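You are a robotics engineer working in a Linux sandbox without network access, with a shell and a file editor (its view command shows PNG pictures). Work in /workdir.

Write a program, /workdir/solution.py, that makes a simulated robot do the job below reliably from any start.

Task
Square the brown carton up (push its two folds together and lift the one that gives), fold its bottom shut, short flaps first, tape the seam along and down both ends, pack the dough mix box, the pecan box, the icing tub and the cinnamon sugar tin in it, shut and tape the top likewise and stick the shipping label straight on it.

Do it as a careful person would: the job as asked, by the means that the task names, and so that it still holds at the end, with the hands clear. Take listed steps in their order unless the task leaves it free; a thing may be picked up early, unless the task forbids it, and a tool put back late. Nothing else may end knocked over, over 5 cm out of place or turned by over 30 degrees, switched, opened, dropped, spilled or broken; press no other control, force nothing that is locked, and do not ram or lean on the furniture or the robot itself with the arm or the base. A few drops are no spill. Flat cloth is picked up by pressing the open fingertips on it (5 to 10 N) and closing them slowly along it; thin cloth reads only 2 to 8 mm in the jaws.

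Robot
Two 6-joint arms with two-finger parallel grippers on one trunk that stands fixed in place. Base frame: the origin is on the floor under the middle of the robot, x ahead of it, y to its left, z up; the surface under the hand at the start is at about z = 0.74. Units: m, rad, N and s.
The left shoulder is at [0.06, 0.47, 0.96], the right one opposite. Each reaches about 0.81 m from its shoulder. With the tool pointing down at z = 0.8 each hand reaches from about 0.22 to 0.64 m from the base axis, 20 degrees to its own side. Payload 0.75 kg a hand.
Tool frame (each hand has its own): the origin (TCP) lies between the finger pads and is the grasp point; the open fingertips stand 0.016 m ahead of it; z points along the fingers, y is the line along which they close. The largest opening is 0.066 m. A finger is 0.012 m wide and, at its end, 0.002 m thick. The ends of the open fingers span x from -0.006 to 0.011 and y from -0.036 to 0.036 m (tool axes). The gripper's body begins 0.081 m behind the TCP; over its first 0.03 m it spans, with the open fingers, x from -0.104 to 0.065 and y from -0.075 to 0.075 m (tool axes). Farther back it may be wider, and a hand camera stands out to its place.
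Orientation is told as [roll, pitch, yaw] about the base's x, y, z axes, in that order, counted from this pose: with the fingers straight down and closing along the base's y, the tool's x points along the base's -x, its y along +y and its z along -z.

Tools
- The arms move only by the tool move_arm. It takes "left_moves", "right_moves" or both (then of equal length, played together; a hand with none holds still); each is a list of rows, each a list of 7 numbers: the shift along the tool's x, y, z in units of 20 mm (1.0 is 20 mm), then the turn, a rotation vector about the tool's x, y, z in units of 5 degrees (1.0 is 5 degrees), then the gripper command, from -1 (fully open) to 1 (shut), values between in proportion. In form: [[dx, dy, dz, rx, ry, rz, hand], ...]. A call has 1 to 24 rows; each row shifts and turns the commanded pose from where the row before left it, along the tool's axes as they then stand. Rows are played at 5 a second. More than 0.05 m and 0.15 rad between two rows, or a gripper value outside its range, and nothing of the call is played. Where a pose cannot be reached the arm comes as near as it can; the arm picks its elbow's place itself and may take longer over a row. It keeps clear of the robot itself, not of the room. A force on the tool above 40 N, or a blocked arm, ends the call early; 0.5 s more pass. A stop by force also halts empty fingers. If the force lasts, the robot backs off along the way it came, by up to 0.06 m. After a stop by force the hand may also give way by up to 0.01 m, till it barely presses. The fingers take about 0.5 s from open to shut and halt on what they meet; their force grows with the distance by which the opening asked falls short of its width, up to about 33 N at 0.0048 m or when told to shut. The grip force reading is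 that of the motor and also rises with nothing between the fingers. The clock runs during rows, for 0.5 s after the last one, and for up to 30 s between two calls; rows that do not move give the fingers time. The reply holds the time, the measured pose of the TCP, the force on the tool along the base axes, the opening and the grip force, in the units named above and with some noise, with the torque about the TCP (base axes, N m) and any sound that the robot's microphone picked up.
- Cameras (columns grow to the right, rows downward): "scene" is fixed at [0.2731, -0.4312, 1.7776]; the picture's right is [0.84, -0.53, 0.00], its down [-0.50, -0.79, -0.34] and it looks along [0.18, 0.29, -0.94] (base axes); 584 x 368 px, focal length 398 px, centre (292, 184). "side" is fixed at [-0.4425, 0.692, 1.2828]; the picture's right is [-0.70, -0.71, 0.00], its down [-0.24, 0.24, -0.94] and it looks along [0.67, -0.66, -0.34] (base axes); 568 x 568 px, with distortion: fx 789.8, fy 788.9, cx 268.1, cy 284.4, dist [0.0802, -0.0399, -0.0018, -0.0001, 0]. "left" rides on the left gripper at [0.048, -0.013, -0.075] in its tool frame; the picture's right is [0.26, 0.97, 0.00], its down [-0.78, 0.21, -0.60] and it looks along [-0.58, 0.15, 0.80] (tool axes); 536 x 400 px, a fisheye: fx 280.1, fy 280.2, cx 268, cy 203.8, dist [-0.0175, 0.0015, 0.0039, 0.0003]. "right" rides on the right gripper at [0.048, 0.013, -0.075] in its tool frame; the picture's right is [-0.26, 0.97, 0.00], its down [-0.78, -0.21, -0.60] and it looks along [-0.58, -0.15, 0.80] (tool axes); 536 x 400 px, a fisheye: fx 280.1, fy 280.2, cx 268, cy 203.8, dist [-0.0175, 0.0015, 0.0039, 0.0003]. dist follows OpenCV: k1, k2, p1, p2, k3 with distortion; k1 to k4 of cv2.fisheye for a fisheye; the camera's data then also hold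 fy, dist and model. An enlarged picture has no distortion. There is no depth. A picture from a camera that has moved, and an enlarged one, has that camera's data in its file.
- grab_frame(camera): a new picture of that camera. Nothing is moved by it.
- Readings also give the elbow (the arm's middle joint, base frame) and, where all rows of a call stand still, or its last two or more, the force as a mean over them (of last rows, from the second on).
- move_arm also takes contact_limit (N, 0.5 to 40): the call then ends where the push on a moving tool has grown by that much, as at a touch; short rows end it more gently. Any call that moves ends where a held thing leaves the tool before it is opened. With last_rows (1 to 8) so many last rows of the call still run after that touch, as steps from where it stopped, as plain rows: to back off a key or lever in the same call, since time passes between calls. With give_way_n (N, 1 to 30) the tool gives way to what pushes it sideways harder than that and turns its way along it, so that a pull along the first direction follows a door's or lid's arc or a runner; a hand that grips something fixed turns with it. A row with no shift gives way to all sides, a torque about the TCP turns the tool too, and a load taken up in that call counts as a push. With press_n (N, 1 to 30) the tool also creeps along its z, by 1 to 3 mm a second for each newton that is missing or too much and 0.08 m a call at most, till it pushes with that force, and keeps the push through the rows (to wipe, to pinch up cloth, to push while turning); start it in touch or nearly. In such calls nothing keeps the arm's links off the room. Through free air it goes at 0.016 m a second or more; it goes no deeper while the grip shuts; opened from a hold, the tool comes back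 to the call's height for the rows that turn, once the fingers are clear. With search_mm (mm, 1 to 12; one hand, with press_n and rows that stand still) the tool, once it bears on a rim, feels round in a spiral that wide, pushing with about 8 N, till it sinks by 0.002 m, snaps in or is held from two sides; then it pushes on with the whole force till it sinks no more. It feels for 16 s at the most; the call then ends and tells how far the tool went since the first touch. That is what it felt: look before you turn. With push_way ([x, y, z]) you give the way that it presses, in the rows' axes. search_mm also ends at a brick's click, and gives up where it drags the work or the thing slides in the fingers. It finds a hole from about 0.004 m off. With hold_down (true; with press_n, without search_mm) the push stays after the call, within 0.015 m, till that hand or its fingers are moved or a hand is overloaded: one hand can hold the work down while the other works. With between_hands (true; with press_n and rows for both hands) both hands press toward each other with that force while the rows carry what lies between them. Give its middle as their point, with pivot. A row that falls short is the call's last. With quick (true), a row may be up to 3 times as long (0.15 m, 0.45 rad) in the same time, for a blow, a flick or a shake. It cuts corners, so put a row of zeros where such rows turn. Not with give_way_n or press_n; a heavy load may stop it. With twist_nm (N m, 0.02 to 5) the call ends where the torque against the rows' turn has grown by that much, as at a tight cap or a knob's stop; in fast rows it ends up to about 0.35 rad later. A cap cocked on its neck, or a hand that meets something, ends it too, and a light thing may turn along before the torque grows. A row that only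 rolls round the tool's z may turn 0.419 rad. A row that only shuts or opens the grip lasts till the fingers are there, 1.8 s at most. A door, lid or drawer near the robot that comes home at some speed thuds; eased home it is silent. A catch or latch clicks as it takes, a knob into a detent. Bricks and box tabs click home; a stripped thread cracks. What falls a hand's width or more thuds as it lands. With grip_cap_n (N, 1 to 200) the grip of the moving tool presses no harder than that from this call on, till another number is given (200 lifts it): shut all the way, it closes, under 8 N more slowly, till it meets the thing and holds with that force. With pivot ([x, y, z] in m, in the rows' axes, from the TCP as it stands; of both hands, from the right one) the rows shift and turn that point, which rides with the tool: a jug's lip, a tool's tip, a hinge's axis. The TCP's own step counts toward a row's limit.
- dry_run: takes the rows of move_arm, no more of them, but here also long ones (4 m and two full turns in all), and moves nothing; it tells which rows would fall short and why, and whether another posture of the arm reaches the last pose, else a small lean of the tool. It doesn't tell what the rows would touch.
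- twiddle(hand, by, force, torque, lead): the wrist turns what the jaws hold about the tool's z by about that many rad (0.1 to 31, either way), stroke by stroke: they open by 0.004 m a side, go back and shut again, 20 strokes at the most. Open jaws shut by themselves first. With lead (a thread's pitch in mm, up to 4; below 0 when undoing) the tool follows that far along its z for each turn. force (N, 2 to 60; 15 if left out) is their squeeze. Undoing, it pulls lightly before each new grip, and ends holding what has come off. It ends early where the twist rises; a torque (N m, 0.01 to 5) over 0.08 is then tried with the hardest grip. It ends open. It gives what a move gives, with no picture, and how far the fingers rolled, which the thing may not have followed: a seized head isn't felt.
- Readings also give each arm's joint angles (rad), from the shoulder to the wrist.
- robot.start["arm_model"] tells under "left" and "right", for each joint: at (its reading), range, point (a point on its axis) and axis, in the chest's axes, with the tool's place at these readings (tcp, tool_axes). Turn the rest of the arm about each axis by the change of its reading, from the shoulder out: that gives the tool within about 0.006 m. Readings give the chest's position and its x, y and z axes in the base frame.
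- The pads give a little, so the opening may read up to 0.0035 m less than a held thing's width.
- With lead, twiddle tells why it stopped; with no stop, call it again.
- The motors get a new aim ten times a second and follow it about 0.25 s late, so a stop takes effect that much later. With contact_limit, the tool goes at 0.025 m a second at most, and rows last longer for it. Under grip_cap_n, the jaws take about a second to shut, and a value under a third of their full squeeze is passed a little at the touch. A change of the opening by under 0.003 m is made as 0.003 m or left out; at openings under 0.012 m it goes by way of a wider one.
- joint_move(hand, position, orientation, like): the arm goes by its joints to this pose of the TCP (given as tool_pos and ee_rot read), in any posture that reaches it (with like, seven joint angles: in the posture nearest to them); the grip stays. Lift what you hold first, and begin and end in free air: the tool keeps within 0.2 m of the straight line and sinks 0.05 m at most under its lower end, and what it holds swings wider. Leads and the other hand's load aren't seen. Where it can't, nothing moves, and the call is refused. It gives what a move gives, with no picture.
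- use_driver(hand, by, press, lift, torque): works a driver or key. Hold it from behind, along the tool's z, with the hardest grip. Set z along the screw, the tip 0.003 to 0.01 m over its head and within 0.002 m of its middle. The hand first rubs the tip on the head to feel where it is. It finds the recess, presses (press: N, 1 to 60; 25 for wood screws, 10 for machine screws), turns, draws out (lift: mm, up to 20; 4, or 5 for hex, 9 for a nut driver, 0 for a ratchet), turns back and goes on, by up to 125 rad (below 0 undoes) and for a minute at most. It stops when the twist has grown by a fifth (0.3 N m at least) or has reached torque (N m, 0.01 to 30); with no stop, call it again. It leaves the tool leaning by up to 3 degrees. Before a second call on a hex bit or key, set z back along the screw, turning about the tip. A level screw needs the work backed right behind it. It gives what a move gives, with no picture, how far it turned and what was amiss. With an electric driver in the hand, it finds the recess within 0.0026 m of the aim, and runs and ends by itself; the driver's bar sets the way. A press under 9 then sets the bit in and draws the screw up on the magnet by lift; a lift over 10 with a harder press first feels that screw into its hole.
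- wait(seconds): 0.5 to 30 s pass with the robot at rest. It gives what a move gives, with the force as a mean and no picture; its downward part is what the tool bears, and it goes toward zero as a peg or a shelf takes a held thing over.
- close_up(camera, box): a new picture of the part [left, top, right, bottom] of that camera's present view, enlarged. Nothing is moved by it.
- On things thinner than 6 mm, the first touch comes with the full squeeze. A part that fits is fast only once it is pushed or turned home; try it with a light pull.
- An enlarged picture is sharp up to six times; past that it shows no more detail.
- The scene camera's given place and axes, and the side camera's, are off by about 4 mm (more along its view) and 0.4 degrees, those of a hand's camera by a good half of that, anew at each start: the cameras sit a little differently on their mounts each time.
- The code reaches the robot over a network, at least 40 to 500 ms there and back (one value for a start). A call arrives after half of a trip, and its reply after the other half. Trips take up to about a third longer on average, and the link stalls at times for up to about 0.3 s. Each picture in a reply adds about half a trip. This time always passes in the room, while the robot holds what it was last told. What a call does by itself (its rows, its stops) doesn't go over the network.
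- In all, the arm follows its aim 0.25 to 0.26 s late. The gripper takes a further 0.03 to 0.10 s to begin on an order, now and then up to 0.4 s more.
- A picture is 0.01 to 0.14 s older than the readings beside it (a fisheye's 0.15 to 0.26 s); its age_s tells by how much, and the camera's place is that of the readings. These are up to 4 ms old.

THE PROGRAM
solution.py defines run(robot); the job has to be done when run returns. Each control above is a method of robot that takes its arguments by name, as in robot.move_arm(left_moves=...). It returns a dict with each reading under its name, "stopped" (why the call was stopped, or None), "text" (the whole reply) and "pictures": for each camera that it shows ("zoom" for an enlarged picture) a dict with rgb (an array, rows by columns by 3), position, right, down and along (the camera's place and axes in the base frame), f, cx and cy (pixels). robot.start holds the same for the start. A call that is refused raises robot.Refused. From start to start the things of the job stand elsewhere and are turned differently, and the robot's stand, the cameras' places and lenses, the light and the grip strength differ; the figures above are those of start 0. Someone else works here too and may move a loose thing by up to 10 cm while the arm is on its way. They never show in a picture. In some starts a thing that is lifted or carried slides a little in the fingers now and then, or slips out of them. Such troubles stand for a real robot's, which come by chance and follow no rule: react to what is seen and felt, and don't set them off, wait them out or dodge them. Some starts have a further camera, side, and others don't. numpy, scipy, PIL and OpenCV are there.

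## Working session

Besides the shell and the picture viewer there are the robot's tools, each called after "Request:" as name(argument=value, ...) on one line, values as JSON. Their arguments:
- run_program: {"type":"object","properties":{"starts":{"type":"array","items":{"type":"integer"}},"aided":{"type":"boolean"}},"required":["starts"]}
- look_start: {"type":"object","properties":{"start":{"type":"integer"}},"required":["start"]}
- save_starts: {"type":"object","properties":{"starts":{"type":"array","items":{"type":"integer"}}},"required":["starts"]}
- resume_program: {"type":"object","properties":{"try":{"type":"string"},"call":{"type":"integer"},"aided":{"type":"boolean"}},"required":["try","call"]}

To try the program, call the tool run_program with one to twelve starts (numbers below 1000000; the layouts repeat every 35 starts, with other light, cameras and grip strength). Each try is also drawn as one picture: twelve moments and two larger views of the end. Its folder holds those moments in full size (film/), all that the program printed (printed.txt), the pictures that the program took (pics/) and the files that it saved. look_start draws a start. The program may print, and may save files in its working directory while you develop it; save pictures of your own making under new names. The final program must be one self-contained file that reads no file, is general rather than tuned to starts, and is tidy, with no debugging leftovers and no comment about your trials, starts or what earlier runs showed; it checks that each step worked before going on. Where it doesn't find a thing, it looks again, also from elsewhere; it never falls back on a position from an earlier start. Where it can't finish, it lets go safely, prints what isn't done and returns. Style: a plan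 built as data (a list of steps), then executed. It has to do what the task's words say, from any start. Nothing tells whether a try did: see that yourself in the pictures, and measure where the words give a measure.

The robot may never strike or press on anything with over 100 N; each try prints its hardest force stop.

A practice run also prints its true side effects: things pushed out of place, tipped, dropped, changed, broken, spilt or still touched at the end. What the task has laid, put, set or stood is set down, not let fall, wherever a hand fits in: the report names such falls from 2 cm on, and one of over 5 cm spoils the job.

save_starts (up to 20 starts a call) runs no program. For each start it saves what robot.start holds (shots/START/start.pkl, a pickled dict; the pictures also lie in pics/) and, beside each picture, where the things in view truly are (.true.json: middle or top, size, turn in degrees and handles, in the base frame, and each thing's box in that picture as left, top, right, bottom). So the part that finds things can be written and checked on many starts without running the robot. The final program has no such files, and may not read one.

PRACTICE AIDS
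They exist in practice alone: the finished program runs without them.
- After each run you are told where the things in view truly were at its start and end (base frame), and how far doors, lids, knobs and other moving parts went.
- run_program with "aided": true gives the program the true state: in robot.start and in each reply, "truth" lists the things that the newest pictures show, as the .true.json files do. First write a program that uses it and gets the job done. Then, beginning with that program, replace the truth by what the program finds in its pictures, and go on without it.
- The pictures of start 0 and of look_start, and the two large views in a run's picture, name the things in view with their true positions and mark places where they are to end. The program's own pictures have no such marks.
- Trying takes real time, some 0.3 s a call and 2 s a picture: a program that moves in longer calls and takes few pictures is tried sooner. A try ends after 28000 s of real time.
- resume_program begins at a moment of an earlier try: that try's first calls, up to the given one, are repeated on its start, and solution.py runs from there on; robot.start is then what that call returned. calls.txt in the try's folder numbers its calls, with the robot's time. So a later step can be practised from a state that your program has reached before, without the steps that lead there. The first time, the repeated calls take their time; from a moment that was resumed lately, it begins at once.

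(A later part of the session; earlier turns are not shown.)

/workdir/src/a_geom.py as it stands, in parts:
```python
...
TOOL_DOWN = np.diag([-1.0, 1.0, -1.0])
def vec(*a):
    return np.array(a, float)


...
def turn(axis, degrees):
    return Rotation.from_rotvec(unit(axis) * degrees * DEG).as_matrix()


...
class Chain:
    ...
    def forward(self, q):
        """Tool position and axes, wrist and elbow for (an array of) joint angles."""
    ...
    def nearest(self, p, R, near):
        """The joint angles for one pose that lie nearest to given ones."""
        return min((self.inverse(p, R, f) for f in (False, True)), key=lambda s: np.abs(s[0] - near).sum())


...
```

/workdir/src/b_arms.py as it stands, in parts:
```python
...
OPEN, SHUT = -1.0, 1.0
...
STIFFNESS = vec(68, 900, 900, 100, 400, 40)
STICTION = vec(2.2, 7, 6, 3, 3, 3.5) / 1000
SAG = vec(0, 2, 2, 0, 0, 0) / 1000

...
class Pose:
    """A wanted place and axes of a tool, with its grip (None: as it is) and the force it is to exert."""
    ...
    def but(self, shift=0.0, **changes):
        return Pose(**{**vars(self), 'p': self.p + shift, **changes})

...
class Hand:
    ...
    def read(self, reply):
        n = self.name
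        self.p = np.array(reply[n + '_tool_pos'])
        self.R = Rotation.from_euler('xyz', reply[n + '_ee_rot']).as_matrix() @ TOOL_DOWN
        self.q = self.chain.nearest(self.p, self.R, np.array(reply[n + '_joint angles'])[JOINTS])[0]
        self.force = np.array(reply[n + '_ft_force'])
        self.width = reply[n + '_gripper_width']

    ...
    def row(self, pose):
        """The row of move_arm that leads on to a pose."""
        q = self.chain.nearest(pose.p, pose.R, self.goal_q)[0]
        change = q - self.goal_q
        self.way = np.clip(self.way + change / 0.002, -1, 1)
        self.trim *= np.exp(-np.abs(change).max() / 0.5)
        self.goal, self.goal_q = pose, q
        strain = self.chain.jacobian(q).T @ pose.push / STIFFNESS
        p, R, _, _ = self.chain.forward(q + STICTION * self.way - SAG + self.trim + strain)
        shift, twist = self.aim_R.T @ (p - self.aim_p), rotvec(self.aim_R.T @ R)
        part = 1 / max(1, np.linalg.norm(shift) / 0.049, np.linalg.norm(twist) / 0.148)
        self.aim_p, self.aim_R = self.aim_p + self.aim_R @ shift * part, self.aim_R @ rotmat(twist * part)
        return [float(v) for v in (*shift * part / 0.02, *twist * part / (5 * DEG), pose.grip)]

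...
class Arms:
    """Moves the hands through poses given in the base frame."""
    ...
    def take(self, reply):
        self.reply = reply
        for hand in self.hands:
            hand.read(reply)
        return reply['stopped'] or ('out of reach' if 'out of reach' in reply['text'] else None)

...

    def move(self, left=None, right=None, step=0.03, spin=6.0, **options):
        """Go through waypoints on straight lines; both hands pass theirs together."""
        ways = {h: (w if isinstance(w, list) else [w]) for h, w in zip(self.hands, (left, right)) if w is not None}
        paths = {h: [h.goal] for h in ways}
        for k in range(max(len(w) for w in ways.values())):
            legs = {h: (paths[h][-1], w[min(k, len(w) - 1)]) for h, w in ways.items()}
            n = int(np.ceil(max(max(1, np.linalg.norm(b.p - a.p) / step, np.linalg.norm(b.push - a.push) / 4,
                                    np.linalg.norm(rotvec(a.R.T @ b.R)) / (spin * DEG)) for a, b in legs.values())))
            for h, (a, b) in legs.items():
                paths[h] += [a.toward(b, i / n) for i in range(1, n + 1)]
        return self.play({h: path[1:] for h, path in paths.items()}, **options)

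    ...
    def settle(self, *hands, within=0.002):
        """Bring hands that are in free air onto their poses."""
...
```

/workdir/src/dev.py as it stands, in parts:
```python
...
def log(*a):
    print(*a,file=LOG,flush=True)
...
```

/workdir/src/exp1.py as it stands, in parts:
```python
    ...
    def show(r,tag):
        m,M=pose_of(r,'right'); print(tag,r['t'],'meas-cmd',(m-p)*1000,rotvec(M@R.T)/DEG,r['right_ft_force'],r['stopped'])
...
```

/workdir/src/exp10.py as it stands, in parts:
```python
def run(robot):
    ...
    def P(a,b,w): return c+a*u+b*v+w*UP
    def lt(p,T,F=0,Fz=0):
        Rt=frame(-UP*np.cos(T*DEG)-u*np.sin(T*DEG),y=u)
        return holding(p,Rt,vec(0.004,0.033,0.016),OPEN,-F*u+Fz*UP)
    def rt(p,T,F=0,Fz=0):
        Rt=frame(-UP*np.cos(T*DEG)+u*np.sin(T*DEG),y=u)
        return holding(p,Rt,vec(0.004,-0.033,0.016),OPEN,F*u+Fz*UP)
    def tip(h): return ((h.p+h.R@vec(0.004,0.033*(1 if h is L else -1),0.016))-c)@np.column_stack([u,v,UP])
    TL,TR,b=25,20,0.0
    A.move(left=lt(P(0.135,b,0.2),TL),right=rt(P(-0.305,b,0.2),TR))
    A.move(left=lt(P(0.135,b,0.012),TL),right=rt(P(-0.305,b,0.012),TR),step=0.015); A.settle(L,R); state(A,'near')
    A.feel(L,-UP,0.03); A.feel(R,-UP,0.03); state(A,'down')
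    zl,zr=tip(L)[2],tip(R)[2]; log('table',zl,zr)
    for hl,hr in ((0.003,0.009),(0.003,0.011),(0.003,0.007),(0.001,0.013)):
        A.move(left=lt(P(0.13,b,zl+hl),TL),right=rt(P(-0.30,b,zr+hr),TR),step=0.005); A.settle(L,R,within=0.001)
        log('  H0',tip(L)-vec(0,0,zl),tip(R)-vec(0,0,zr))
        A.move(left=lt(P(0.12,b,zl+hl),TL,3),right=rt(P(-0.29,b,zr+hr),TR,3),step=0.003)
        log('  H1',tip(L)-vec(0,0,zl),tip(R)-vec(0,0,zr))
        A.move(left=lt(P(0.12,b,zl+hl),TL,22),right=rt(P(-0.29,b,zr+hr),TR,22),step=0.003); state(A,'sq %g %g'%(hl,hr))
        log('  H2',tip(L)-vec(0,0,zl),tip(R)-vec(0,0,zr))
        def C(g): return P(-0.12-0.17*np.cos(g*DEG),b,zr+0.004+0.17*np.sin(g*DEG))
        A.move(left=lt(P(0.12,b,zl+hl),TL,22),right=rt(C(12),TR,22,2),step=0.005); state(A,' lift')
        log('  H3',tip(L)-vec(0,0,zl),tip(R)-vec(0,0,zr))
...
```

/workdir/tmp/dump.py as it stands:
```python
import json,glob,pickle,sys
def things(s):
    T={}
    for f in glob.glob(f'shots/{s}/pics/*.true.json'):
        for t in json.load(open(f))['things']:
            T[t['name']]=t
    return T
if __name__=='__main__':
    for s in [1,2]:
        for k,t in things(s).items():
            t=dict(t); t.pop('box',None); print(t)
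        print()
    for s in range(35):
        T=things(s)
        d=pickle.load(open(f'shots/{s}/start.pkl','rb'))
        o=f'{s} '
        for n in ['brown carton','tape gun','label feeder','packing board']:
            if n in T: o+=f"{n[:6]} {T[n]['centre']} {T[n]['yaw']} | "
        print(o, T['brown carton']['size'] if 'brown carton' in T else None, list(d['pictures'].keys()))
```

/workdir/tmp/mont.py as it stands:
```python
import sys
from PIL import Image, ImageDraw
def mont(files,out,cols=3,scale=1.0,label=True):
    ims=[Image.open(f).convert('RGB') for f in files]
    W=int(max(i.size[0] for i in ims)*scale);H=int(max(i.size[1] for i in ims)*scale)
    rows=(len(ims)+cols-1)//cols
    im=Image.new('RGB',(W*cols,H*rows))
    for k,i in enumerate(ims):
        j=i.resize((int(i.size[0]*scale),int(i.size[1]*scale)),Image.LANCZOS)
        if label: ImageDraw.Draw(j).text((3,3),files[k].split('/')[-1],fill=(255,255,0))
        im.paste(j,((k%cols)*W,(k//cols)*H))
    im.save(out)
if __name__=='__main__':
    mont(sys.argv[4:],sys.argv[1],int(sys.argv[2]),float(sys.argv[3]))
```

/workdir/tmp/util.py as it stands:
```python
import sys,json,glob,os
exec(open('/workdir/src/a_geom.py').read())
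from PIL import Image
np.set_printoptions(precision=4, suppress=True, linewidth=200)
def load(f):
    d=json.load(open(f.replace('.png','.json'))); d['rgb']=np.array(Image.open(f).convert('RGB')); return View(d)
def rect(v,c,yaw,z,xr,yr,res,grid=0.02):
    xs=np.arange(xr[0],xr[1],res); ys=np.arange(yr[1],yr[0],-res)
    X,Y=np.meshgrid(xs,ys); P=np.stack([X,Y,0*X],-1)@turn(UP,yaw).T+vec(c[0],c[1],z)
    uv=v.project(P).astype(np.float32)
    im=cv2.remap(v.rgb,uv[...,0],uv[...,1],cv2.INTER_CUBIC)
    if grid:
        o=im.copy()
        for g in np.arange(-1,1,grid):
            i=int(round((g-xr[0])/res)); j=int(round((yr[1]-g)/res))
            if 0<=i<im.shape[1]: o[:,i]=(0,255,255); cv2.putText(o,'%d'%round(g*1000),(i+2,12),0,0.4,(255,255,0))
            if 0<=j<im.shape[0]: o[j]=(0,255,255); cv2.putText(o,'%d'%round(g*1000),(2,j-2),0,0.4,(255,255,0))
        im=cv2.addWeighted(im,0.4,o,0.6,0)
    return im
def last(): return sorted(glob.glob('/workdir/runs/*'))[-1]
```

View /workdir/tmp/lay.png

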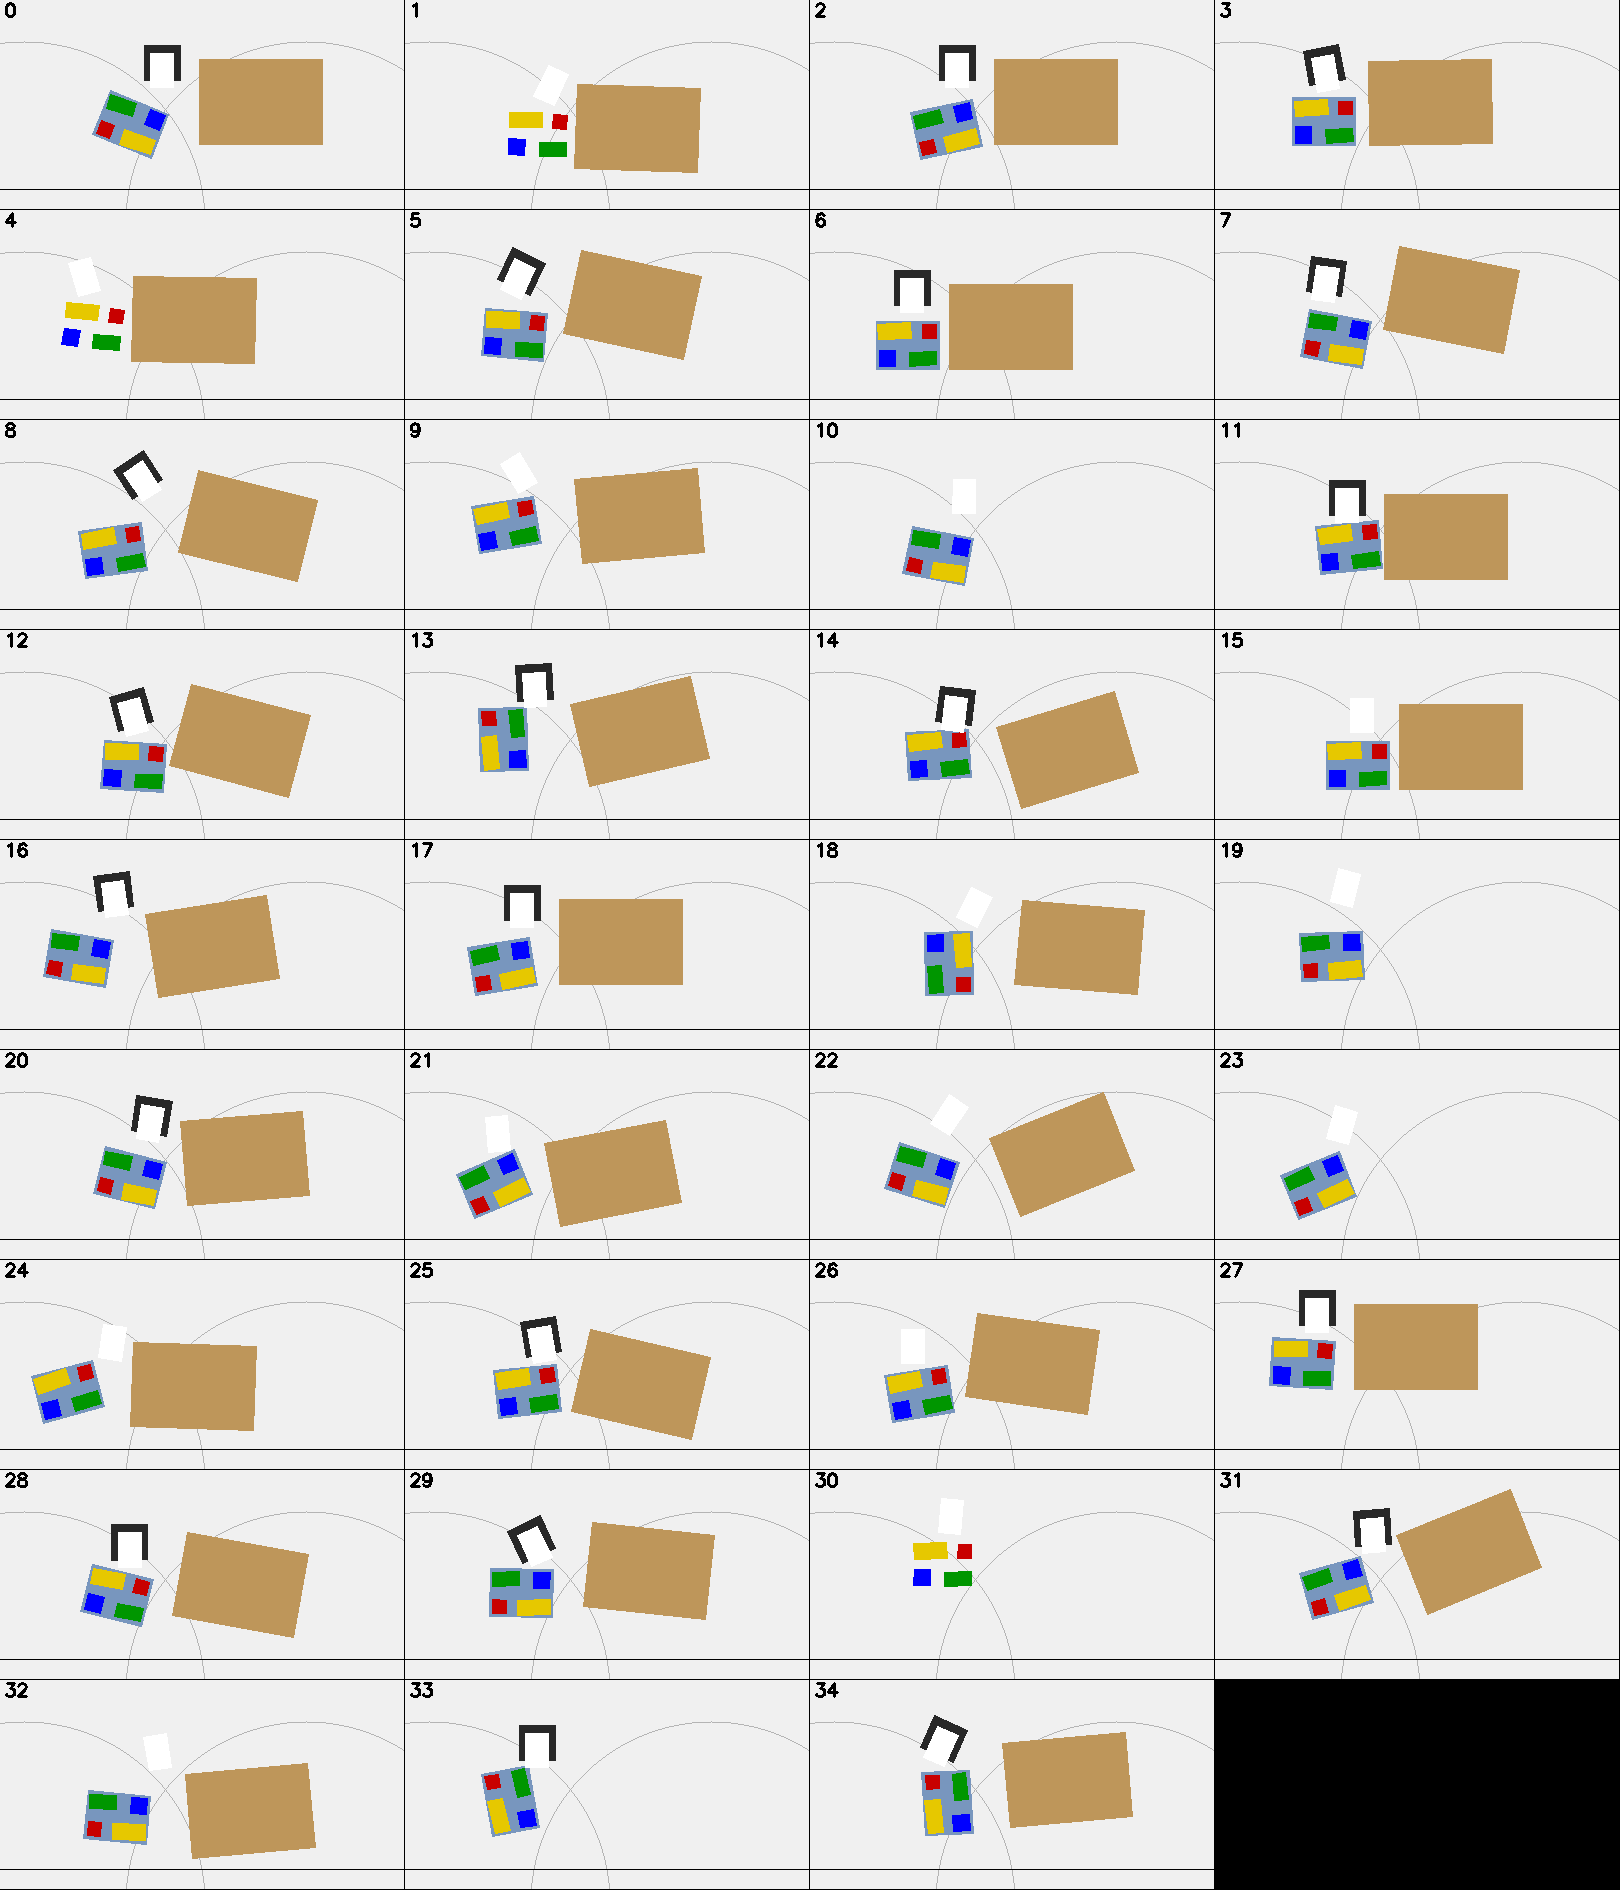

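```bash
cd /workdir; cat tmp/lay.py; cat tmp/gunpos.py; python3 tmp/gunpos.py
```

```text
exec(open('tmp/util.py').read()); exec(open('tmp/dump.py').read().split('if __name__')[0])
S=300
def px(p): return (int((0.55-p[1])*S),int((0.8-p[0])*S))
def box(im,c,sz,yaw,col,t=-1):
    R=turn(UP,yaw); pts=[px(vec(*c[:2],0)+R@vec(a*sz[0]/2,b*sz[1]/2,0)) for a,b in((1,1),(1,-1),(-1,-1),(-1,1))]
    if t<0: cv2.fillPoly(im,[np.array(pts)],col)
    else: cv2.polylines(im,[np.array(pts)],True,col,t)
ims=[]
for s in range(35):
    T=things(s); im=np.full((int(0.7*S),int(1.35*S),3),240,np.uint8)
    for sy in (0.47,-0.47): cv2.circle(im,px((0.06,sy)),int(0.606*S),(180,180,180))
    cv2.line(im,px((0.17,1)),px((0.17,-1)),(0,0,0))
    t=T.get('brown carton')
    o=f'{s:2d} '
    if t:
        c=np.array(t['centre']); u=turn(UP,t['yaw'])@vec(-1,0,0)
        box(im,c-0.085*u,(0.41,0.281),t['yaw'],(190,150,90)); 
        Aa=c+0.12*u; C=c-0.29*u
        o+=f"A {Aa[:2].round(2)} dL {np.hypot(Aa[0]-.06,Aa[1]-.47):.2f} C {C[:2].round(2)} dR {np.hypot(C[0]-.06,C[1]+.47):.2f} yaw {t['yaw']+90:4.0f}"
    for n,col in (('packing board',(120,150,190)),('label feeder',(40,40,40)),('dough mix box',(230,200,0)),('pecan box',(0,150,0)),('icing tub',(0,0,255)),('cinnamon sugar tin',(200,0,0)),('tape gun',(255,100,0)),('shipping label',(255,255,255))):
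        if n in T: box(im,T[n]['centre'],T[n]['size'],T[n]['yaw'],col)
    cv2.putText(im,str(s),(4,16),0,0.6,(0,0,0),2); im[:,-1]=0; im[-1]=0
    ims.append(im); print(o)
ims.append(0*im)
Image.fromarray(np.vstack([np.hstack(ims[i:i+4]) for i in range(0,36,4)])).save('tmp/lay.png')
exec(open('tmp/util.py').read()); exec(open('tmp/dump.py').read().split('if __name__')[0])
ims=[]
for s in range(35):
    fs={c:glob.glob(f'shots/{s}/pics/*{c}.png')[0] for c in ('scene','side','right')}
    best=None
    for cam in ('scene','side','right'):
        v=load(fs[cam]); im=rect(v,(0,0),0,0.78,(0.2,0.75),(-0.9,-0.3),0.002,0)
        hsv=cv2.cvtColor(im,cv2.COLOR_RGB2HSV).astype(int)
        m=((hsv[...,0]>=7)&(hsv[...,0]<=17)&(hsv[...,1]>165)&(hsv[...,2]>70)).astype(np.uint8)
        n,lab,st,ce=cv2.connectedComponentsWithStats(m)
        if n>1:
            k=1+st[1:,4].argmax()
            if st[k,4]>400 and best is None: best=(cam,round(0.2+ce[k][0]*0.002,2),round(-0.3-ce[k][1]*0.002,2),st[k,4])
    T=things(s); t=T.get('brown carton'); o=''
    if t and best:
        c=np.array(t['centre']); u=turn(UP,t['yaw'])@vec(-1,0,0); vv=np.cross(u,UP)
        d=vec(best[1],best[2],0)-c; o='roll gap %.2f v %.2f'%(-d@u-0.29-0.055,d@vv)
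    if t:
        c=np.array(t['centre']); u=turn(UP,t['yaw'])@vec(-1,0,0); vv=np.cross(u,UP)
        for n in ('dough mix box','pecan box','icing tub','cinnamon sugar tin','label feeder','packing board'):
            if n in T:
                q=T[n]; R=turn(UP,q['yaw']); pts=np.array([np.array(q['centre'])+R@vec(a*q['size'][0]/2,b*q['size'][1]/2,0)-c for a in(1,-1) for b in (1,-1)])
                if 'tub' in n or 'tin' in n: g=(np.array(q['centre'])-c)@u-q['size'][0]/2
                else: g=(pts@u).min()
                if g-0.12<0.16: o+=' | %s %.2f v%.2f'%(n[:5],g-0.12,(np.array(q['centre'])-c)@vv)
    print(s,best,o)
0 ('scene', np.float64(0.52), np.float64(-0.64), np.int32(868)) roll gap 0.06 v 0.06 | dough 0.15 v-0.13 | icing 0.12 v-0.06 | label 0.06 v0.13 | packi 0.10 v-0.07
1 ('scene', np.float64(0.46), np.float64(-0.53), np.int32(1503)) roll gap 0.04 v 0.10 | dough 0.11 v0.02 | pecan 0.03 v-0.08 | cinna 0.03 v0.01
2 ('scene', np.float64(0.51), np.float64(-0.59), np.int32(1211)) roll gap 0.06 v 0.05 | dough 0.05 v-0.13 | icing 0.08 v-0.03 | label 0.06 v0.13 | packi 0.04 v-0.09
3 ('scene', np.float64(0.51), np.float64(-0.44), np.int32(1281)) roll gap 0.01 v 0.05 | dough 0.14 v-0.01 | pecan 0.05 v-0.11 | cinna 0.05 v-0.01 | label 0.08 v0.13 | packi 0.04 v-0.06
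4 ('scene', np.float64(0.52), np.float64(-0.43), np.int32(1167)) roll gap 0.07 v 0.09 | dough 0.11 v0.02 | pecan 0.04 v-0.08 | cinna 0.03 v0.01
5 ('scene', np.float64(0.56), np.float64(-0.53), np.int32(517)) roll gap 0.04 v 0.14 | dough 0.15 v-0.14 | pecan 0.05 v-0.22 | cinna 0.07 v-0.12 | label 0.11 v0.03 | packi 0.04 v-0.18
6 ('scene', np.float64(0.47), np.float64(-0.45), np.int32(1119)) roll gap 0.07 v 0.06 | dough 0.13 v-0.01 | pecan 0.04 v-0.11 | cinna 0.05 v-0.01 | label 0.06 v0.13 | packi 0.04 v-0.06
7 ('side', np.float64(0.5), np.float64(-0.52), np.int32(3688)) roll gap 0.02 v 0.05 | dough 0.05 v-0.25 | pecan 0.15 v-0.15 | icing 0.05 v-0.16 | label 0.16 v-0.00 | packi 0.04 v-0.20
8 ('scene', np.float64(0.5), np.float64(-0.54), np.int32(629)) roll gap -0.02 v 0.12 | pecan 0.09 v-0.21 | cinna 0.14 v-0.12 | label 0.11 v0.08 | packi 0.08 v-0.19
9 ('scene', np.float64(0.58), np.float64(-0.49), np.int32(1090)) roll gap 0.01 v 0.08 | pecan 0.14 v-0.03 | cinna 0.15 v0.06 | packi 0.13 v0.01
10 ('side', np.float64(0.46), np.float64(-0.64), np.int32(2300)) 
11 ('scene', np.float64(0.46), np.float64(-0.54), np.int32(1413)) roll gap 0.06 v 0.05 | dough 0.11 v0.01 | pecan 0.01 v-0.08 | icing 0.15 v-0.08 | cinna 0.03 v0.02 | label 0.06 v0.13 | packi 0.01 v-0.03
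12 ('scene', np.float64(0.49), np.float64(-0.59), np.int32(1530)) roll gap 0.05 v 0.14 | dough 0.11 v-0.14 | pecan 0.01 v-0.21 | icing 0.15 v-0.23 | cinna 0.03 v-0.12 | label 0.09 v0.01 | packi -0.00 v-0.17
13 ('scene', np.float64(0.54), np.float64(-0.49), np.int32(1149)) roll gap 0.01 v 0.02 | pecan 0.16 v0.12 | label 0.03 v0.24 | packi 0.14 v0.08
14 ('side', np.float64(0.51), np.float64(-0.58), np.int32(2114)) roll gap 0.03 v 0.03 | pecan 0.12 v0.05 | cinna 0.11 v0.14 | label 0.03 v0.25 | packi 0.09 v0.11
15 ('scene', np.float64(0.47), np.float64(-0.58), np.int32(1278)) roll gap 0.05 v 0.06 | dough 0.13 v-0.01 | pecan 0.04 v-0.11 | cinna 0.05 v-0.01 | packi 0.04 v-0.06
16 ('scene', np.float64(0.49), np.float64(-0.53), np.int32(1105)) roll gap 0.11 v -0.01 | dough 0.16 v-0.03 | icing 0.14 v0.05 | label 0.03 v0.23 | packi 0.12 v0.03
17 ('scene', np.float64(0.51), np.float64(-0.48), np.int32(1703)) roll gap 0.05 v 0.05 | dough 0.08 v-0.12 | icing 0.10 v-0.03 | label 0.06 v0.13 | packi 0.07 v-0.08
18 ('scene', np.float64(0.54), np.float64(-0.65), np.int32(1646)) roll gap 0.03 v 0.12 | dough 0.15 v-0.04 | cinna 0.15 v-0.16 | packi 0.13 v-0.09
19 ('scene', np.float64(0.57), np.float64(-0.52), np.int32(491)) 
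20 ('scene', np.float64(0.46), np.float64(-0.56), np.int32(709)) roll gap 0.03 v -0.00 | dough 0.10 v-0.09 | icing 0.08 v-0.01 | label 0.02 v0.17 | packi 0.06 v-0.03
21 ('scene', np.float64(0.47), np.float64(-0.47), np.int32(541)) roll gap 0.08 v 0.02 | dough 0.08 v0.00 | icing 0.11 v0.10 | packi 0.07 v0.04
22 ('scene', np.float64(0.53), np.float64(-0.6), np.int32(1537)) roll gap 0.06 v -0.04 | icing 0.15 v0.10 | packi 0.12 v0.11
23 ('side', np.float64(0.45), np.float64(-0.57), np.int32(2335)) 
24 ('scene', np.float64(0.5), np.float64(-0.47), np.int32(1481)) roll gap 0.11 v 0.13 | pecan 0.10 v-0.06 | cinna 0.13 v0.03 | packi 0.09 v-0.03
25 ('side', np.float64(0.48), np.float64(-0.54), np.int32(2324)) roll gap 0.01 v 0.16 | dough 0.15 v-0.08 | pecan 0.04 v-0.13 | cinna 0.08 v-0.04 | label 0.08 v0.08 | packi 0.03 v-0.11
26 ('side', np.float64(0.44), np.float64(-0.51), np.int32(1958)) roll gap 0.06 v 0.03 | dough 0.15 v-0.12 | pecan 0.04 v-0.18 | cinna 0.08 v-0.09 | packi 0.03 v-0.15
27 ('scene', np.float64(0.58), np.float64(-0.43), np.int32(918)) roll gap 0.05 v 0.07 | dough 0.16 v-0.01 | pecan 0.08 v-0.10 | cinna 0.08 v-0.01 | label 0.06 v0.13 | packi 0.06 v-0.05
28 ('side', np.float64(0.5), np.float64(-0.5), np.int32(6240)) roll gap -0.03 v 0.13 | pecan 0.10 v-0.15 | cinna 0.10 v-0.06 | label 0.11 v0.08 | packi 0.08 v-0.11
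29 ('scene', np.float64(0.56), np.float64(-0.56), np.int32(1208)) roll gap 0.02 v 0.13 | dough 0.11 v-0.16 | icing 0.12 v-0.07 | label 0.11 v0.06 | packi 0.10 v-0.12
30 ('scene', np.float64(0.61), np.float64(-0.63), np.int32(1430)) 
31 ('scene', np.float64(0.55), np.float64(-0.6), np.int32(828)) roll gap 0.03 v -0.09 | dough 0.16 v0.00 | icing 0.15 v0.09 | label -0.01 v0.19 | packi 0.14 v0.05
32 ('scene', np.float64(0.44), np.float64(-0.58), np.int32(1371)) roll gap 0.04 v 0.05 | dough 0.15 v-0.04 | icing 0.14 v0.05 | packi 0.12 v0.02
33 ('scene', np.float64(0.5), np.float64(-0.53), np.int32(1348)) 
34 ('scene', np.float64(0.58), np.float64(-0.65), np.int32(1204)) roll gap 0.09 v 0.08 | pecan 0.13 v0.01 | icing 0.13 v-0.11 | label 0.11 v0.17 | packi 0.12 v-0.04
```

```bash
cd /workdir; python3 - <<'EOF'
s=open('src/b_arms.py').read()
s=s.replace("STICTION = vec(2.2, 7, 6, 3, 3, 3.5) / 1000","STICTION = vec(2.5, 10.5, 6.5, 4, 4, 3.5) / 1000")
s=s.replace("SAG = vec(0, 2, 2, 0, 0, 0) / 1000","SAG = vec(0, 2, 2, 0, 0, 0) / 1000")
s=s.replace("""    def move(self, left""","""    def jump(self, hand, pose):
        \"\"\"Go to a pose by the joints.\"\"\"
        q = hand.chain.nearest(pose.p, pose.R, hand.q)[0]
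        angles = Rotation.from_matrix(pose.R @ TOOL_DOWN.T).as_euler('xyz')
        self.take(self.robot.joint_move(hand=hand.name, position=pose.p.tolist(), orientation=angles.tolist(),
                                        like=np.insert(q, 2, 0).tolist()))
        hand.goal, hand.goal_q = pose.but(grip=hand.goal.grip), q
        hand.aim_p, hand.aim_R = pose.p, pose.R

    def move(self, left""")
open('src/b_arms.py','w').write(s)
EOF
cat > src/exp11.py <<'EOF'
def run(robot):
    global STICTION,SAG
    STICTION=STICTION*0; SAG=SAG*0
    A=Arms(robot); L,R=A.left,A.right
    log(robot.start['left_ee_rot'],robot.start['right_ee_rot'])
    def q2(h,q):
        p,Rr,_,_=h.chain.forward(q); return Pose(p,Rr,OPEN)
    A.jump(L,Pose(vec(0.39,0.10,0.9),TOOL_DOWN)); log(A.reply['text'])
    A.jump(R,Pose(vec(0.38,-0.30,0.9),TOOL_DOWN))
    for pl,pr,T in (((0.39,0.10,0.9),(0.38,-0.30,0.9),0),((0.42,0.06,0.9),(0.3,-0.40,0.9),0),((0.35,0.25,1.1),(0.5,-0.2,1.1),0),((0.4,0.1,0.95),(0.4,-0.2,0.95),50)):
        A.move(left=Pose(vec(*pl),turn((1,0,0),-T)@TOOL_DOWN),right=Pose(vec(*pr),turn((1,0,0),T)@TOOL_DOWN))
        q0={h:h.goal_q.copy() for h in A.hands}
        lag={h:[] for h in A.hands}
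        for k in (60,0,-60,0,60,0,-60,0):
            A.move(**{h.name:q2(h,q0[h]+vec(1,0.7,-1,1,1,1)*k*0.001) for h in A.hands})
            for h in A.hands: lag[h].append((h.goal_q-h.q)*1000)
        for h in A.hands:
            l=np.array(lag[h]); up=l[[0,3,4,7]].mean(0); dn=l[[1,2,5,6]].mean(0)
            log(h.name,q0[h].round(2),'bias',((up+dn)/2).round(),'stic',((up-dn)/2).round(1),'sd',l[[0,3,4,7]].std(0).round())
EOF
cat src/a_geom.py src/b_arms.py src/dev.py src/exp11.py > solution.py
```

```text
(no output)
```

Request:
run_program(starts=[24,16], aided=true)

```text
start 24: the program ran to its end; ended at 44 s after 38 calls; force stops 0; side effects: none; picture: runs/023_start24/film.png
truly, at the start (base frame, m): brown carton middle [0.382, -0.01, 0.742], turned -92.0 degrees; dough mix box middle [0.395, 0.377, 0.779], turned -72.0 degrees; brown carton inside top [0.332, -0.008, 0.828], turned -92.0 degrees; pecan box middle [0.33, 0.262, 0.771], turned -72.0 degrees; icing tub middle [0.302, 0.378, 0.774], turned -75.0 degrees; cinnamon sugar tin middle [0.424, 0.265, 0.78], turned -75.0 degrees; shipping label middle [0.524, 0.175, 0.815], turned -99.0 degrees; brown carton left wall middle [0.383, 0.026, 0.749], turned to 2.0 degrees (shut 90.0, open 0.0); brown carton left bottom flap middle [0.288, 0.029, 0.749], turned to 0.0 degrees (shut 90.0, open 0.0); brown carton front bottom flap middle [0.283, -0.006, 0.742], turned to 0.0 degrees (shut 90.0, open 0.0); packing board middle [0.361, 0.323, 0.742], turned -75.0 degrees; brown carton back wall middle [0.375, -0.179, 0.752], turned to 178.0 degrees (shut 90.0, open 0.0); brown carton back bottom flap middle [0.277, -0.176, 0.752], turned to 0.0 degrees (shut 90.0, open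 0.0); brown carton left top flap middle [0.478, 0.022, 0.749], turned to 0.0 degrees (shut 90.0, open 0.0); brown carton front top flap middle [0.481, -0.013, 0.742], turned to 0.0 degrees (shut 90.0, open 0.0); brown carton back top flap middle [0.474, -0.183, 0.752], turned to 0.0 degrees (shut 90.0, open 0.0)
truly, at the end (base frame, m): brown carton middle [0.382, -0.01, 0.742], turned -92.0 degrees; dough mix box middle [0.395, 0.377, 0.779], turned -72.0 degrees; brown carton inside top [0.332, -0.008, 0.828], turned -92.0 degrees; pecan box middle [0.33, 0.262, 0.771], turned -72.0 degrees; icing tub middle [0.302, 0.378, 0.774], turned -75.0 degrees; cinnamon sugar tin middle [0.424, 0.265, 0.78], turned -75.0 degrees; shipping label middle [0.524, 0.175, 0.815], turned -99.0 degrees; brown carton back wall middle [0.375, -0.179, 0.752], turned to 178.0 degrees (shut 90.0, open 0.0); brown carton back top flap middle [0.474, -0.183, 0.752], turned to 0.0 degrees (shut 90.0, open 0.0); brown carton left wall middle [0.383, 0.026, 0.749], turned to 2.0 degrees (shut 90.0, open 0.0); brown carton back bottom flap middle [0.277, -0.176, 0.752], turned to 0.0 degrees (shut 90.0, open 0.0); brown carton left top flap middle [0.478, 0.022, 0.749], turned to 0.0 degrees (shut 90.0, open 0.0); label feeder middle [0.549, 0.171, 0.777], turned -99.0 degrees; brown carton left bottom flap middle [0.288, 0.029, 0.749], turned to 0.0 degrees (shut 90.0, open 0.0); brown carton front top flap middle [0.481, -0.013, 0.742], turned to 0.0 degrees (shut 90.0, open 0.0); brown carton front bottom flap middle [0.283, -0.006, 0.742], turned to 0.0 degrees (shut 90.0, open 0.0)
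truly, parts that move: brown carton left wall turns from 90 (shut) to 0 (open) degrees: 2 at the start, 2 to 2 on the way, 2 at the end; brown carton left bottom flap turns from 90 (shut) to 0 (open) degrees: 0 at the start, 0 to 0 on the way, 0 at the end; brown carton front bottom flap turns from 90 (shut) to 0 (open) degrees: 0 at the start, 0 to 0 on the way, 0 at the end; brown carton back wall turns from 90 (shut) to 0 (open) degrees: 178 at the start, 178 to 178 on the way, 178 at the end; brown carton back bottom flap turns from 90 (shut) to 0 (open) degrees: 0 at the start, 0 to 0 on the way, 0 at the end; brown carton left top flap turns from 90 (shut) to 0 (open) degrees: 0 at the start, 0 to 0 on the way, 0 at the end; brown carton front top flap turns from 90 (shut) to 0 (open) degrees: 0 at the start, 0 to 0 on the way, 0 at the end; brown carton back top flap turns from 90 (shut) to 0 (open) degrees: 0 at the start, 0 to 0 on the way, 0 at the end

start 16: the program ran to its end; ended at 50 s after 38 calls; force stops 0; side effects: none; picture: runs/023_start16/film.png
truly, at the start (base frame, m): brown carton middle [0.431, -0.074, 0.742], turned -81.0 degrees; dough mix box middle [0.353, 0.255, 0.779], turned 83.0 degrees; brown carton inside top [0.382, -0.082, 0.828], turned -81.0 degrees; pecan box middle [0.46, 0.332, 0.771], turned 83.0 degrees; icing tub middle [0.437, 0.214, 0.774], turned 80.0 degrees; cinnamon sugar tin middle [0.373, 0.368, 0.78], turned 80.0 degrees; shipping label middle [0.603, 0.167, 0.815], turned -82.0 degrees; packing board middle [0.406, 0.289, 0.742], turned 80.0 degrees; brown carton left bottom flap middle [0.332, -0.054, 0.749], turned to 0.0 degrees (shut 90.0, open 0.0); brown carton front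 bottom flap middle [0.333, -0.089, 0.742], turned to 0.0 degrees (shut 90.0, open 0.0); brown carton left wall middle [0.426, -0.039, 0.749], turned to 2.0 degrees (shut 90.0, open 0.0); label feeder middle [0.629, 0.171, 0.777], turned -82.0 degrees; brown carton left top flap middle [0.52, -0.025, 0.749], turned to 0.0 degrees (shut 90.0, open 0.0); brown carton back bottom flap middle [0.359, -0.257, 0.752], turned to 0.0 degrees (shut 90.0, open 0.0); brown carton front top flap middle [0.529, -0.059, 0.742], turned to 0.0 degrees (shut 90.0, open 0.0); brown carton back wall middle [0.457, -0.242, 0.752], turned to 178.0 degrees (shut 90.0, open 0.0)
truly, at the end (base frame, m): brown carton middle [0.431, -0.074, 0.742], turned -81.0 degrees; dough mix box middle [0.353, 0.255, 0.779], turned 83.0 degrees; brown carton inside top [0.382, -0.082, 0.828], turned -81.0 degrees; pecan box middle [0.46, 0.332, 0.771], turned 83.0 degrees; icing tub middle [0.437, 0.214, 0.774], turned 80.0 degrees; cinnamon sugar tin middle [0.373, 0.368, 0.78], turned 80.0 degrees; shipping label middle [0.603, 0.167, 0.815], turned -82.0 degrees; brown carton back bottom flap middle [0.359, -0.257, 0.752], turned to 0.0 degrees (shut 90.0, open 0.0); brown carton back wall middle [0.457, -0.242, 0.752], turned to 178.0 degrees (shut 90.0, open 0.0); brown carton right bottom flap middle [0.368, -0.291, 0.745], turned to -0.0 degrees (shut 90.0, open 0.0); brown carton right wall middle [0.462, -0.277, 0.745], turned to 2.0 degrees (shut 90.0, open 0.0); brown carton left wall middle [0.426, -0.039, 0.749], turned to 2.0 degrees (shut 90.0, open 0.0); brown carton front bottom flap middle [0.333, -0.089, 0.742], turned to 0.0 degrees (shut 90.0, open 0.0); brown carton back top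 flap middle [0.554, -0.227, 0.752], turned to 0.0 degrees (shut 90.0, open 0.0); brown carton left bottom flap middle [0.332, -0.054, 0.749], turned to 0.0 degrees (shut 90.0, open 0.0); brown carton left top flap middle [0.52, -0.025, 0.749], turned to 0.0 degrees (shut 90.0, open 0.0)
truly, parts that move: brown carton left bottom flap turns from 90 (shut) to 0 (open) degrees: 0 at the start, 0 to 0 on the way, 0 at the end; brown carton front bottom flap turns from 90 (shut) to 0 (open) degrees: 0 at the start, 0 to 0 on the way, 0 at the end; brown carton left wall turns from 90 (shut) to 0 (open) degrees: 2 at the start, 2 to 2 on the way, 2 at the end; brown carton left top flap turns from 90 (shut) to 0 (open) degrees: 0 at the start, 0 to 0 on the way, 0 at the end; brown carton back bottom flap turns from 90 (shut) to 0 (open) degrees: 0 at the start, 0 to 0 on the way, 0 at the end; brown carton front top flap turns from 90 (shut) to 0 (open) degrees: 0 at the start, 0 to 0 on the way, 0 at the end; brown carton back wall turns from 90 (shut) to 0 (open) degrees: 178 at the start, 178 to 178 on the way, 178 at the end; brown carton right bottom flap turns from 90 (shut) to 0 (open) degrees: -0 at the start, -0 to -0 on the way, -0 at the end
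```

```bash
cd /workdir; for d in $(ls -d runs/* | tail -2); do cut -c1-200 $d/log.txt | grep -v "^left_\|^right_\|chest"; done
```

```text
[0.013, 0.012, -0.002] [-0.016, 0.009, 0.005]
t: 1.3
left [ 0.84  0.55  1.31 -0.    1.28  0.84] bias [  1. -18. -14.  -2.   3.   3.] stic [ -1.2  15.3 -11.1   4.1   5.8   2.1] sd [1. 5. 7. 2. 4. 1.]
right [0.49 0.14 1.95 0.   1.05 0.49] bias [  2. -13.  -4.  -0.  -5.   2.] stic [-0.  11.2 -7.3  5.6  3.5  0.4] sd [2. 1. 4. 3. 5. 2.]
left [ 0.85  0.75  0.95 -0.    1.44  0.85] bias [ -2. -15. -19.  -0.   3.  -2.] stic [ -3.7  18.4 -14.4   4.4   6.9   2.5] sd [2. 3. 7. 2. 4. 2.]
right [ 0.28 -0.2   2.35 -0.    0.98  0.28] bias [ 0. -8. -8. -1.  1.  0.] stic [ 1.2 10.1 -8.1  4.8  3.4  1.6] sd [5. 3. 4. 2. 1. 6.]
left [ 0.65  0.02  1.41 -0.    1.71  0.65] bias [ -1. -16.  -2.  -0.  -4.  -0.] stic [ 1.4  9.5 -7.6  5.1  2.5  2.8] sd [4. 4. 5. 2. 4. 3.]
right [ 0.55  0.79  0.2  -0.    2.15  0.55] bias [  0.   3. -52.   0.  22.   2.] stic [ -0.9   1.3 -13.8   3.7   8.9   2.5] sd [ 1.  6. 21.  3.  8.  2.]
left [ 0.57  0.3   1.8   1.08  0.82 -0.12] bias [ -1. -18.  -2.   8.  -3.  -7.] stic [-0.2  8.9 -8.5  3.6  5.6  3.2] sd [3. 3. 4. 3. 3. 5.]
right [ 0.33  0.17  1.99  1.07  0.97 -0.31] bias [ -3. -15.  -6.   4.   1.  -5.] stic [ 0.2 12.1 -9.9  2.8  7.   3. ] sd [1. 2. 3. 6. 2. 6.]
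[0.003, 0.014, 0.0] [-0.014, 0.01, 0.005]
t: 1.5
left [0.84 0.55 1.31 0.   1.28 0.84] bias [  1. -19. -11.   1.   1.   1.] stic [-1.2 14.9 -9.6  3.8  4.7  1.8] sd [2. 3. 3. 1. 2. 4.]
right [0.49 0.14 1.95 0.   1.05 0.49] bias [ -2. -16.  -4.  -0.  -2.  -2.] stic [ 2.  10.  -8.5  5.8  5.7  1.7] sd [2. 3. 1. 1. 3. 2.]
left [ 0.85  0.75  0.95 -0.    1.44  0.85] bias [  1. -21. -10.   2.  -0.   0.] stic [ -3.7  17.2 -11.2   4.4   6.5   1.7] sd [1. 2. 5. 2. 5. 1.]
right [ 0.28 -0.2   2.35 -0.    0.98  0.28] bias [-2. -9. -7.  1.  1. -2.] stic [ 6.5  7.7 -9.   2.5  5.   6.5] sd [3. 1. 2. 1. 3. 3.]
left [0.65 0.02 1.41 0.   1.71 0.65] bias [ -0. -15.  -6.   0.  -1.   0.] stic [  1.1  12.  -11.3   4.6   5.7   1.5] sd [2. 0. 4. 2. 5. 3.]
right [ 0.55  0.79  0.2  -0.    2.15  0.55] bias [ -1.   1. -52.   2.  24.   0.] stic [-1.  -0.4  1.7  4.9 -1.3  3. ] sd [ 1.  9. 26.  1. 17.  2.]
left [ 0.57  0.3   1.8   1.08  0.82 -0.12] bias [ -1. -20.  -3.   4.  -0.  -3.] stic [-0.6 11.6 -5.4  7.2  5.1 -3. ] sd [1. 3. 3. 4. 2. 4.]
right [ 0.33  0.17  1.99  1.07  0.97 -0.31] bias [ -1. -17.  -5.   2.   1.  -1.] stic [ 1.1 10.  -7.4  5.3  5.8  2.9] sd [2. 2. 4. 3. 4. 5.]
```

```bash
cd /workdir; python3 - <<'EOF'
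s=open('src/b_arms.py').read()
a=s.index("STICTION = "); b=s.index("def jaw")
s=s[:a]+"""STICTION = vec(2, 0, 7, 4, 4.5, 2.5) / 1000, vec(0, 27, 0, 0, 0, 0) / 1000
SAG = vec(0, 4, 7, 0, 0, 0) / 1000, vec(0, 30, 0, 0, 0, 0) / 1000


"""+s[b:]
s=s.replace("""        p, R, _, _ = self.chain.forward(q + STICTION * self.way - SAG + self.trim + strain)
""","""        out = np.linalg.norm((pose.p - 0.15 * pose.R[:, 2] - self.chain.shoulder)[:2])
        lag = (STICTION[0] + STICTION[1] * out) * self.way - SAG[0] - SAG[1] * out
        p, R, _, _ = self.chain.forward(q + lag + self.trim + strain)
""")
open('src/b_arms.py','w').write(s)
s=open('src/exp10.py').read()
s=s.replace("    TL,TR,b=25,20,0.0\n","    TL,TR,b=25,20,0.0\n    A.jump(L,L.goal); A.jump(R,R.goal)\n")
s=s.replace("((0.003,0.009),(0.003,0.011),(0.003,0.007),(0.001,0.013))","((-0.002,0.010),(-0.002,0.012),(-0.002,0.008))")
s=s.replace("A.move(left=lt(P(0.13,b,zl+hl),TL),right=rt(P(-0.30,b,zr+hr),TR),step=0.005); A.settle(L,R,within=0.001)","A.move(left=lt(P(0.13,b,zl+hl),TL),right=rt(P(-0.295,b,zr+hr),TR),step=0.005); A.settle(R,within=0.001)")
open('src/exp10.py','w').write(s)
EOF
cat src/a_geom.py src/b_arms.py src/dev.py src/exp10.py > solution.py
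cat > tmp/show.sh <<'EOF'
#!/bin/bash
# show.sh cam n cols scale [run]
cd /workdir; d=${5:-$(ls -dt runs/* | head -1)}; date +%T; grep -v snap $d/log.txt | awk '/^     /{printf " %s\n",$0;next} /\| r p=/{printf "%s",$0;next} {print}' | sed 's/  */ /g'; echo
[ "$2" -gt 0 ] && python3 tmp/mont.py tmp/a.png $3 $4 $(ls $d/pics/*$1.png | tail -$2)
EOF
```

```text
(no output)
```

Request:
run_program(starts=[24], aided=true)

```text
start 24: the program ran to its end; ended at 42 s after 36 calls; force stops 0; side effects: kit carton is still touched; kit carton back is still touched; kit carton left is still touched; picture: runs/024_start24/film.png
truly, at the start (base frame, m): brown carton middle [0.382, -0.01, 0.742], turned -92.0 degrees; dough mix box middle [0.395, 0.377, 0.779], turned -72.0 degrees; brown carton inside top [0.332, -0.008, 0.828], turned -92.0 degrees; pecan box middle [0.33, 0.262, 0.771], turned -72.0 degrees; icing tub middle [0.302, 0.378, 0.774], turned -75.0 degrees; cinnamon sugar tin middle [0.424, 0.265, 0.78], turned -75.0 degrees; shipping label middle [0.524, 0.175, 0.815], turned -99.0 degrees; brown carton left wall middle [0.383, 0.026, 0.749], turned to 2.0 degrees (shut 90.0, open 0.0); brown carton left bottom flap middle [0.288, 0.029, 0.749], turned to 0.0 degrees (shut 90.0, open 0.0); brown carton front bottom flap middle [0.283, -0.006, 0.742], turned to 0.0 degrees (shut 90.0, open 0.0); packing board middle [0.361, 0.323, 0.742], turned -75.0 degrees; brown carton back wall middle [0.375, -0.179, 0.752], turned to 178.0 degrees (shut 90.0, open 0.0); brown carton back bottom flap middle [0.277, -0.176, 0.752], turned to 0.0 degrees (shut 90.0, open 0.0); brown carton left top flap middle [0.478, 0.022, 0.749],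 turned to 0.0 degrees (shut 90.0, open 0.0); brown carton front top flap middle [0.481, -0.013, 0.742], turned to 0.0 degrees (shut 90.0, open 0.0); brown carton back top flap middle [0.474, -0.183, 0.752], turned to 0.0 degrees (shut 90.0, open 0.0)
truly, at the end (base frame, m): brown carton middle [0.377, -0.13, 0.748], turned -82.0 degrees; dough mix box middle [0.395, 0.377, 0.779], turned -72.0 degrees; brown carton inside top [0.328, -0.133, 0.834], turned -82.0 degrees; pecan box middle [0.33, 0.262, 0.771], turned -72.0 degrees; icing tub middle [0.302, 0.378, 0.774], turned -75.0 degrees; cinnamon sugar tin middle [0.424, 0.265, 0.78], turned -75.0 degrees; shipping label middle [0.524, 0.175, 0.815], turned -99.0 degrees; brown carton left wall middle [0.368, -0.062, 0.812], turned to 49.3 degrees (shut 90.0, open 0.0); brown carton back wall middle [0.392, -0.233, 0.886], turned to 130.8 degrees (shut 90.0, open 0.0); brown carton right wall middle [0.401, -0.302, 0.822], turned to 49.3 degrees (shut 90.0, open 0.0); brown carton left top flap middle [0.462, -0.048, 0.812], turned to 0.0 degrees (shut 90.0, open 0.0); brown carton left bottom flap middle [0.274, -0.075, 0.812], turned to 0.0 degrees (shut 90.0, open 0.0); brown carton right bottom flap middle [0.307, -0.315, 0.822], turned to -0.0 degrees (shut 90.0, open 0.0); brown carton back bottom flap middle [0.294, -0.247, 0.886], turned to 0.0 degrees (shut 90.0, open 0.0); brown carton right top flap middle [0.495, -0.289, 0.822], turned to -0.0 degrees (shut 90.0, open 0.0); brown carton back top flap middle [0.49, -0.219, 0.886], turned to 0.0 degrees (shut 90.0, open 0.0)
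truly, parts that move: brown carton left wall turns from 90 (shut) to 0 (open) degrees: 2 at the start, 2 to 49.3 on the way, 49.3 at the end; brown carton left bottom flap turns from 90 (shut) to 0 (open) degrees: 0 at the start, 0 to 0 on the way, 0 at the end; brown carton front bottom flap turns from 90 (shut) to 0 (open) degrees: 0 at the start, 0 to 0 on the way, 0 at the end; brown carton back wall turns from 90 (shut) to 0 (open) degrees: 178 at the start, 130.8 to 178 on the way, 130.8 at the end; brown carton back bottom flap turns from 90 (shut) to 0 (open) degrees: 0 at the start, 0 to 0 on the way, 0 at the end; brown carton left top flap turns from 90 (shut) to 0 (open) degrees: 0 at the start, 0 to 0 on the way, 0 at the end; brown carton front top flap turns from 90 (shut) to 0 (open) degrees: 0 at the start, 0 to 0.1 on the way, 0.1 at the end; brown carton back top flap turns from 90 (shut) to 0 (open) degrees: 0 at the start, 0 to 0 on the way, 0 at the end
```

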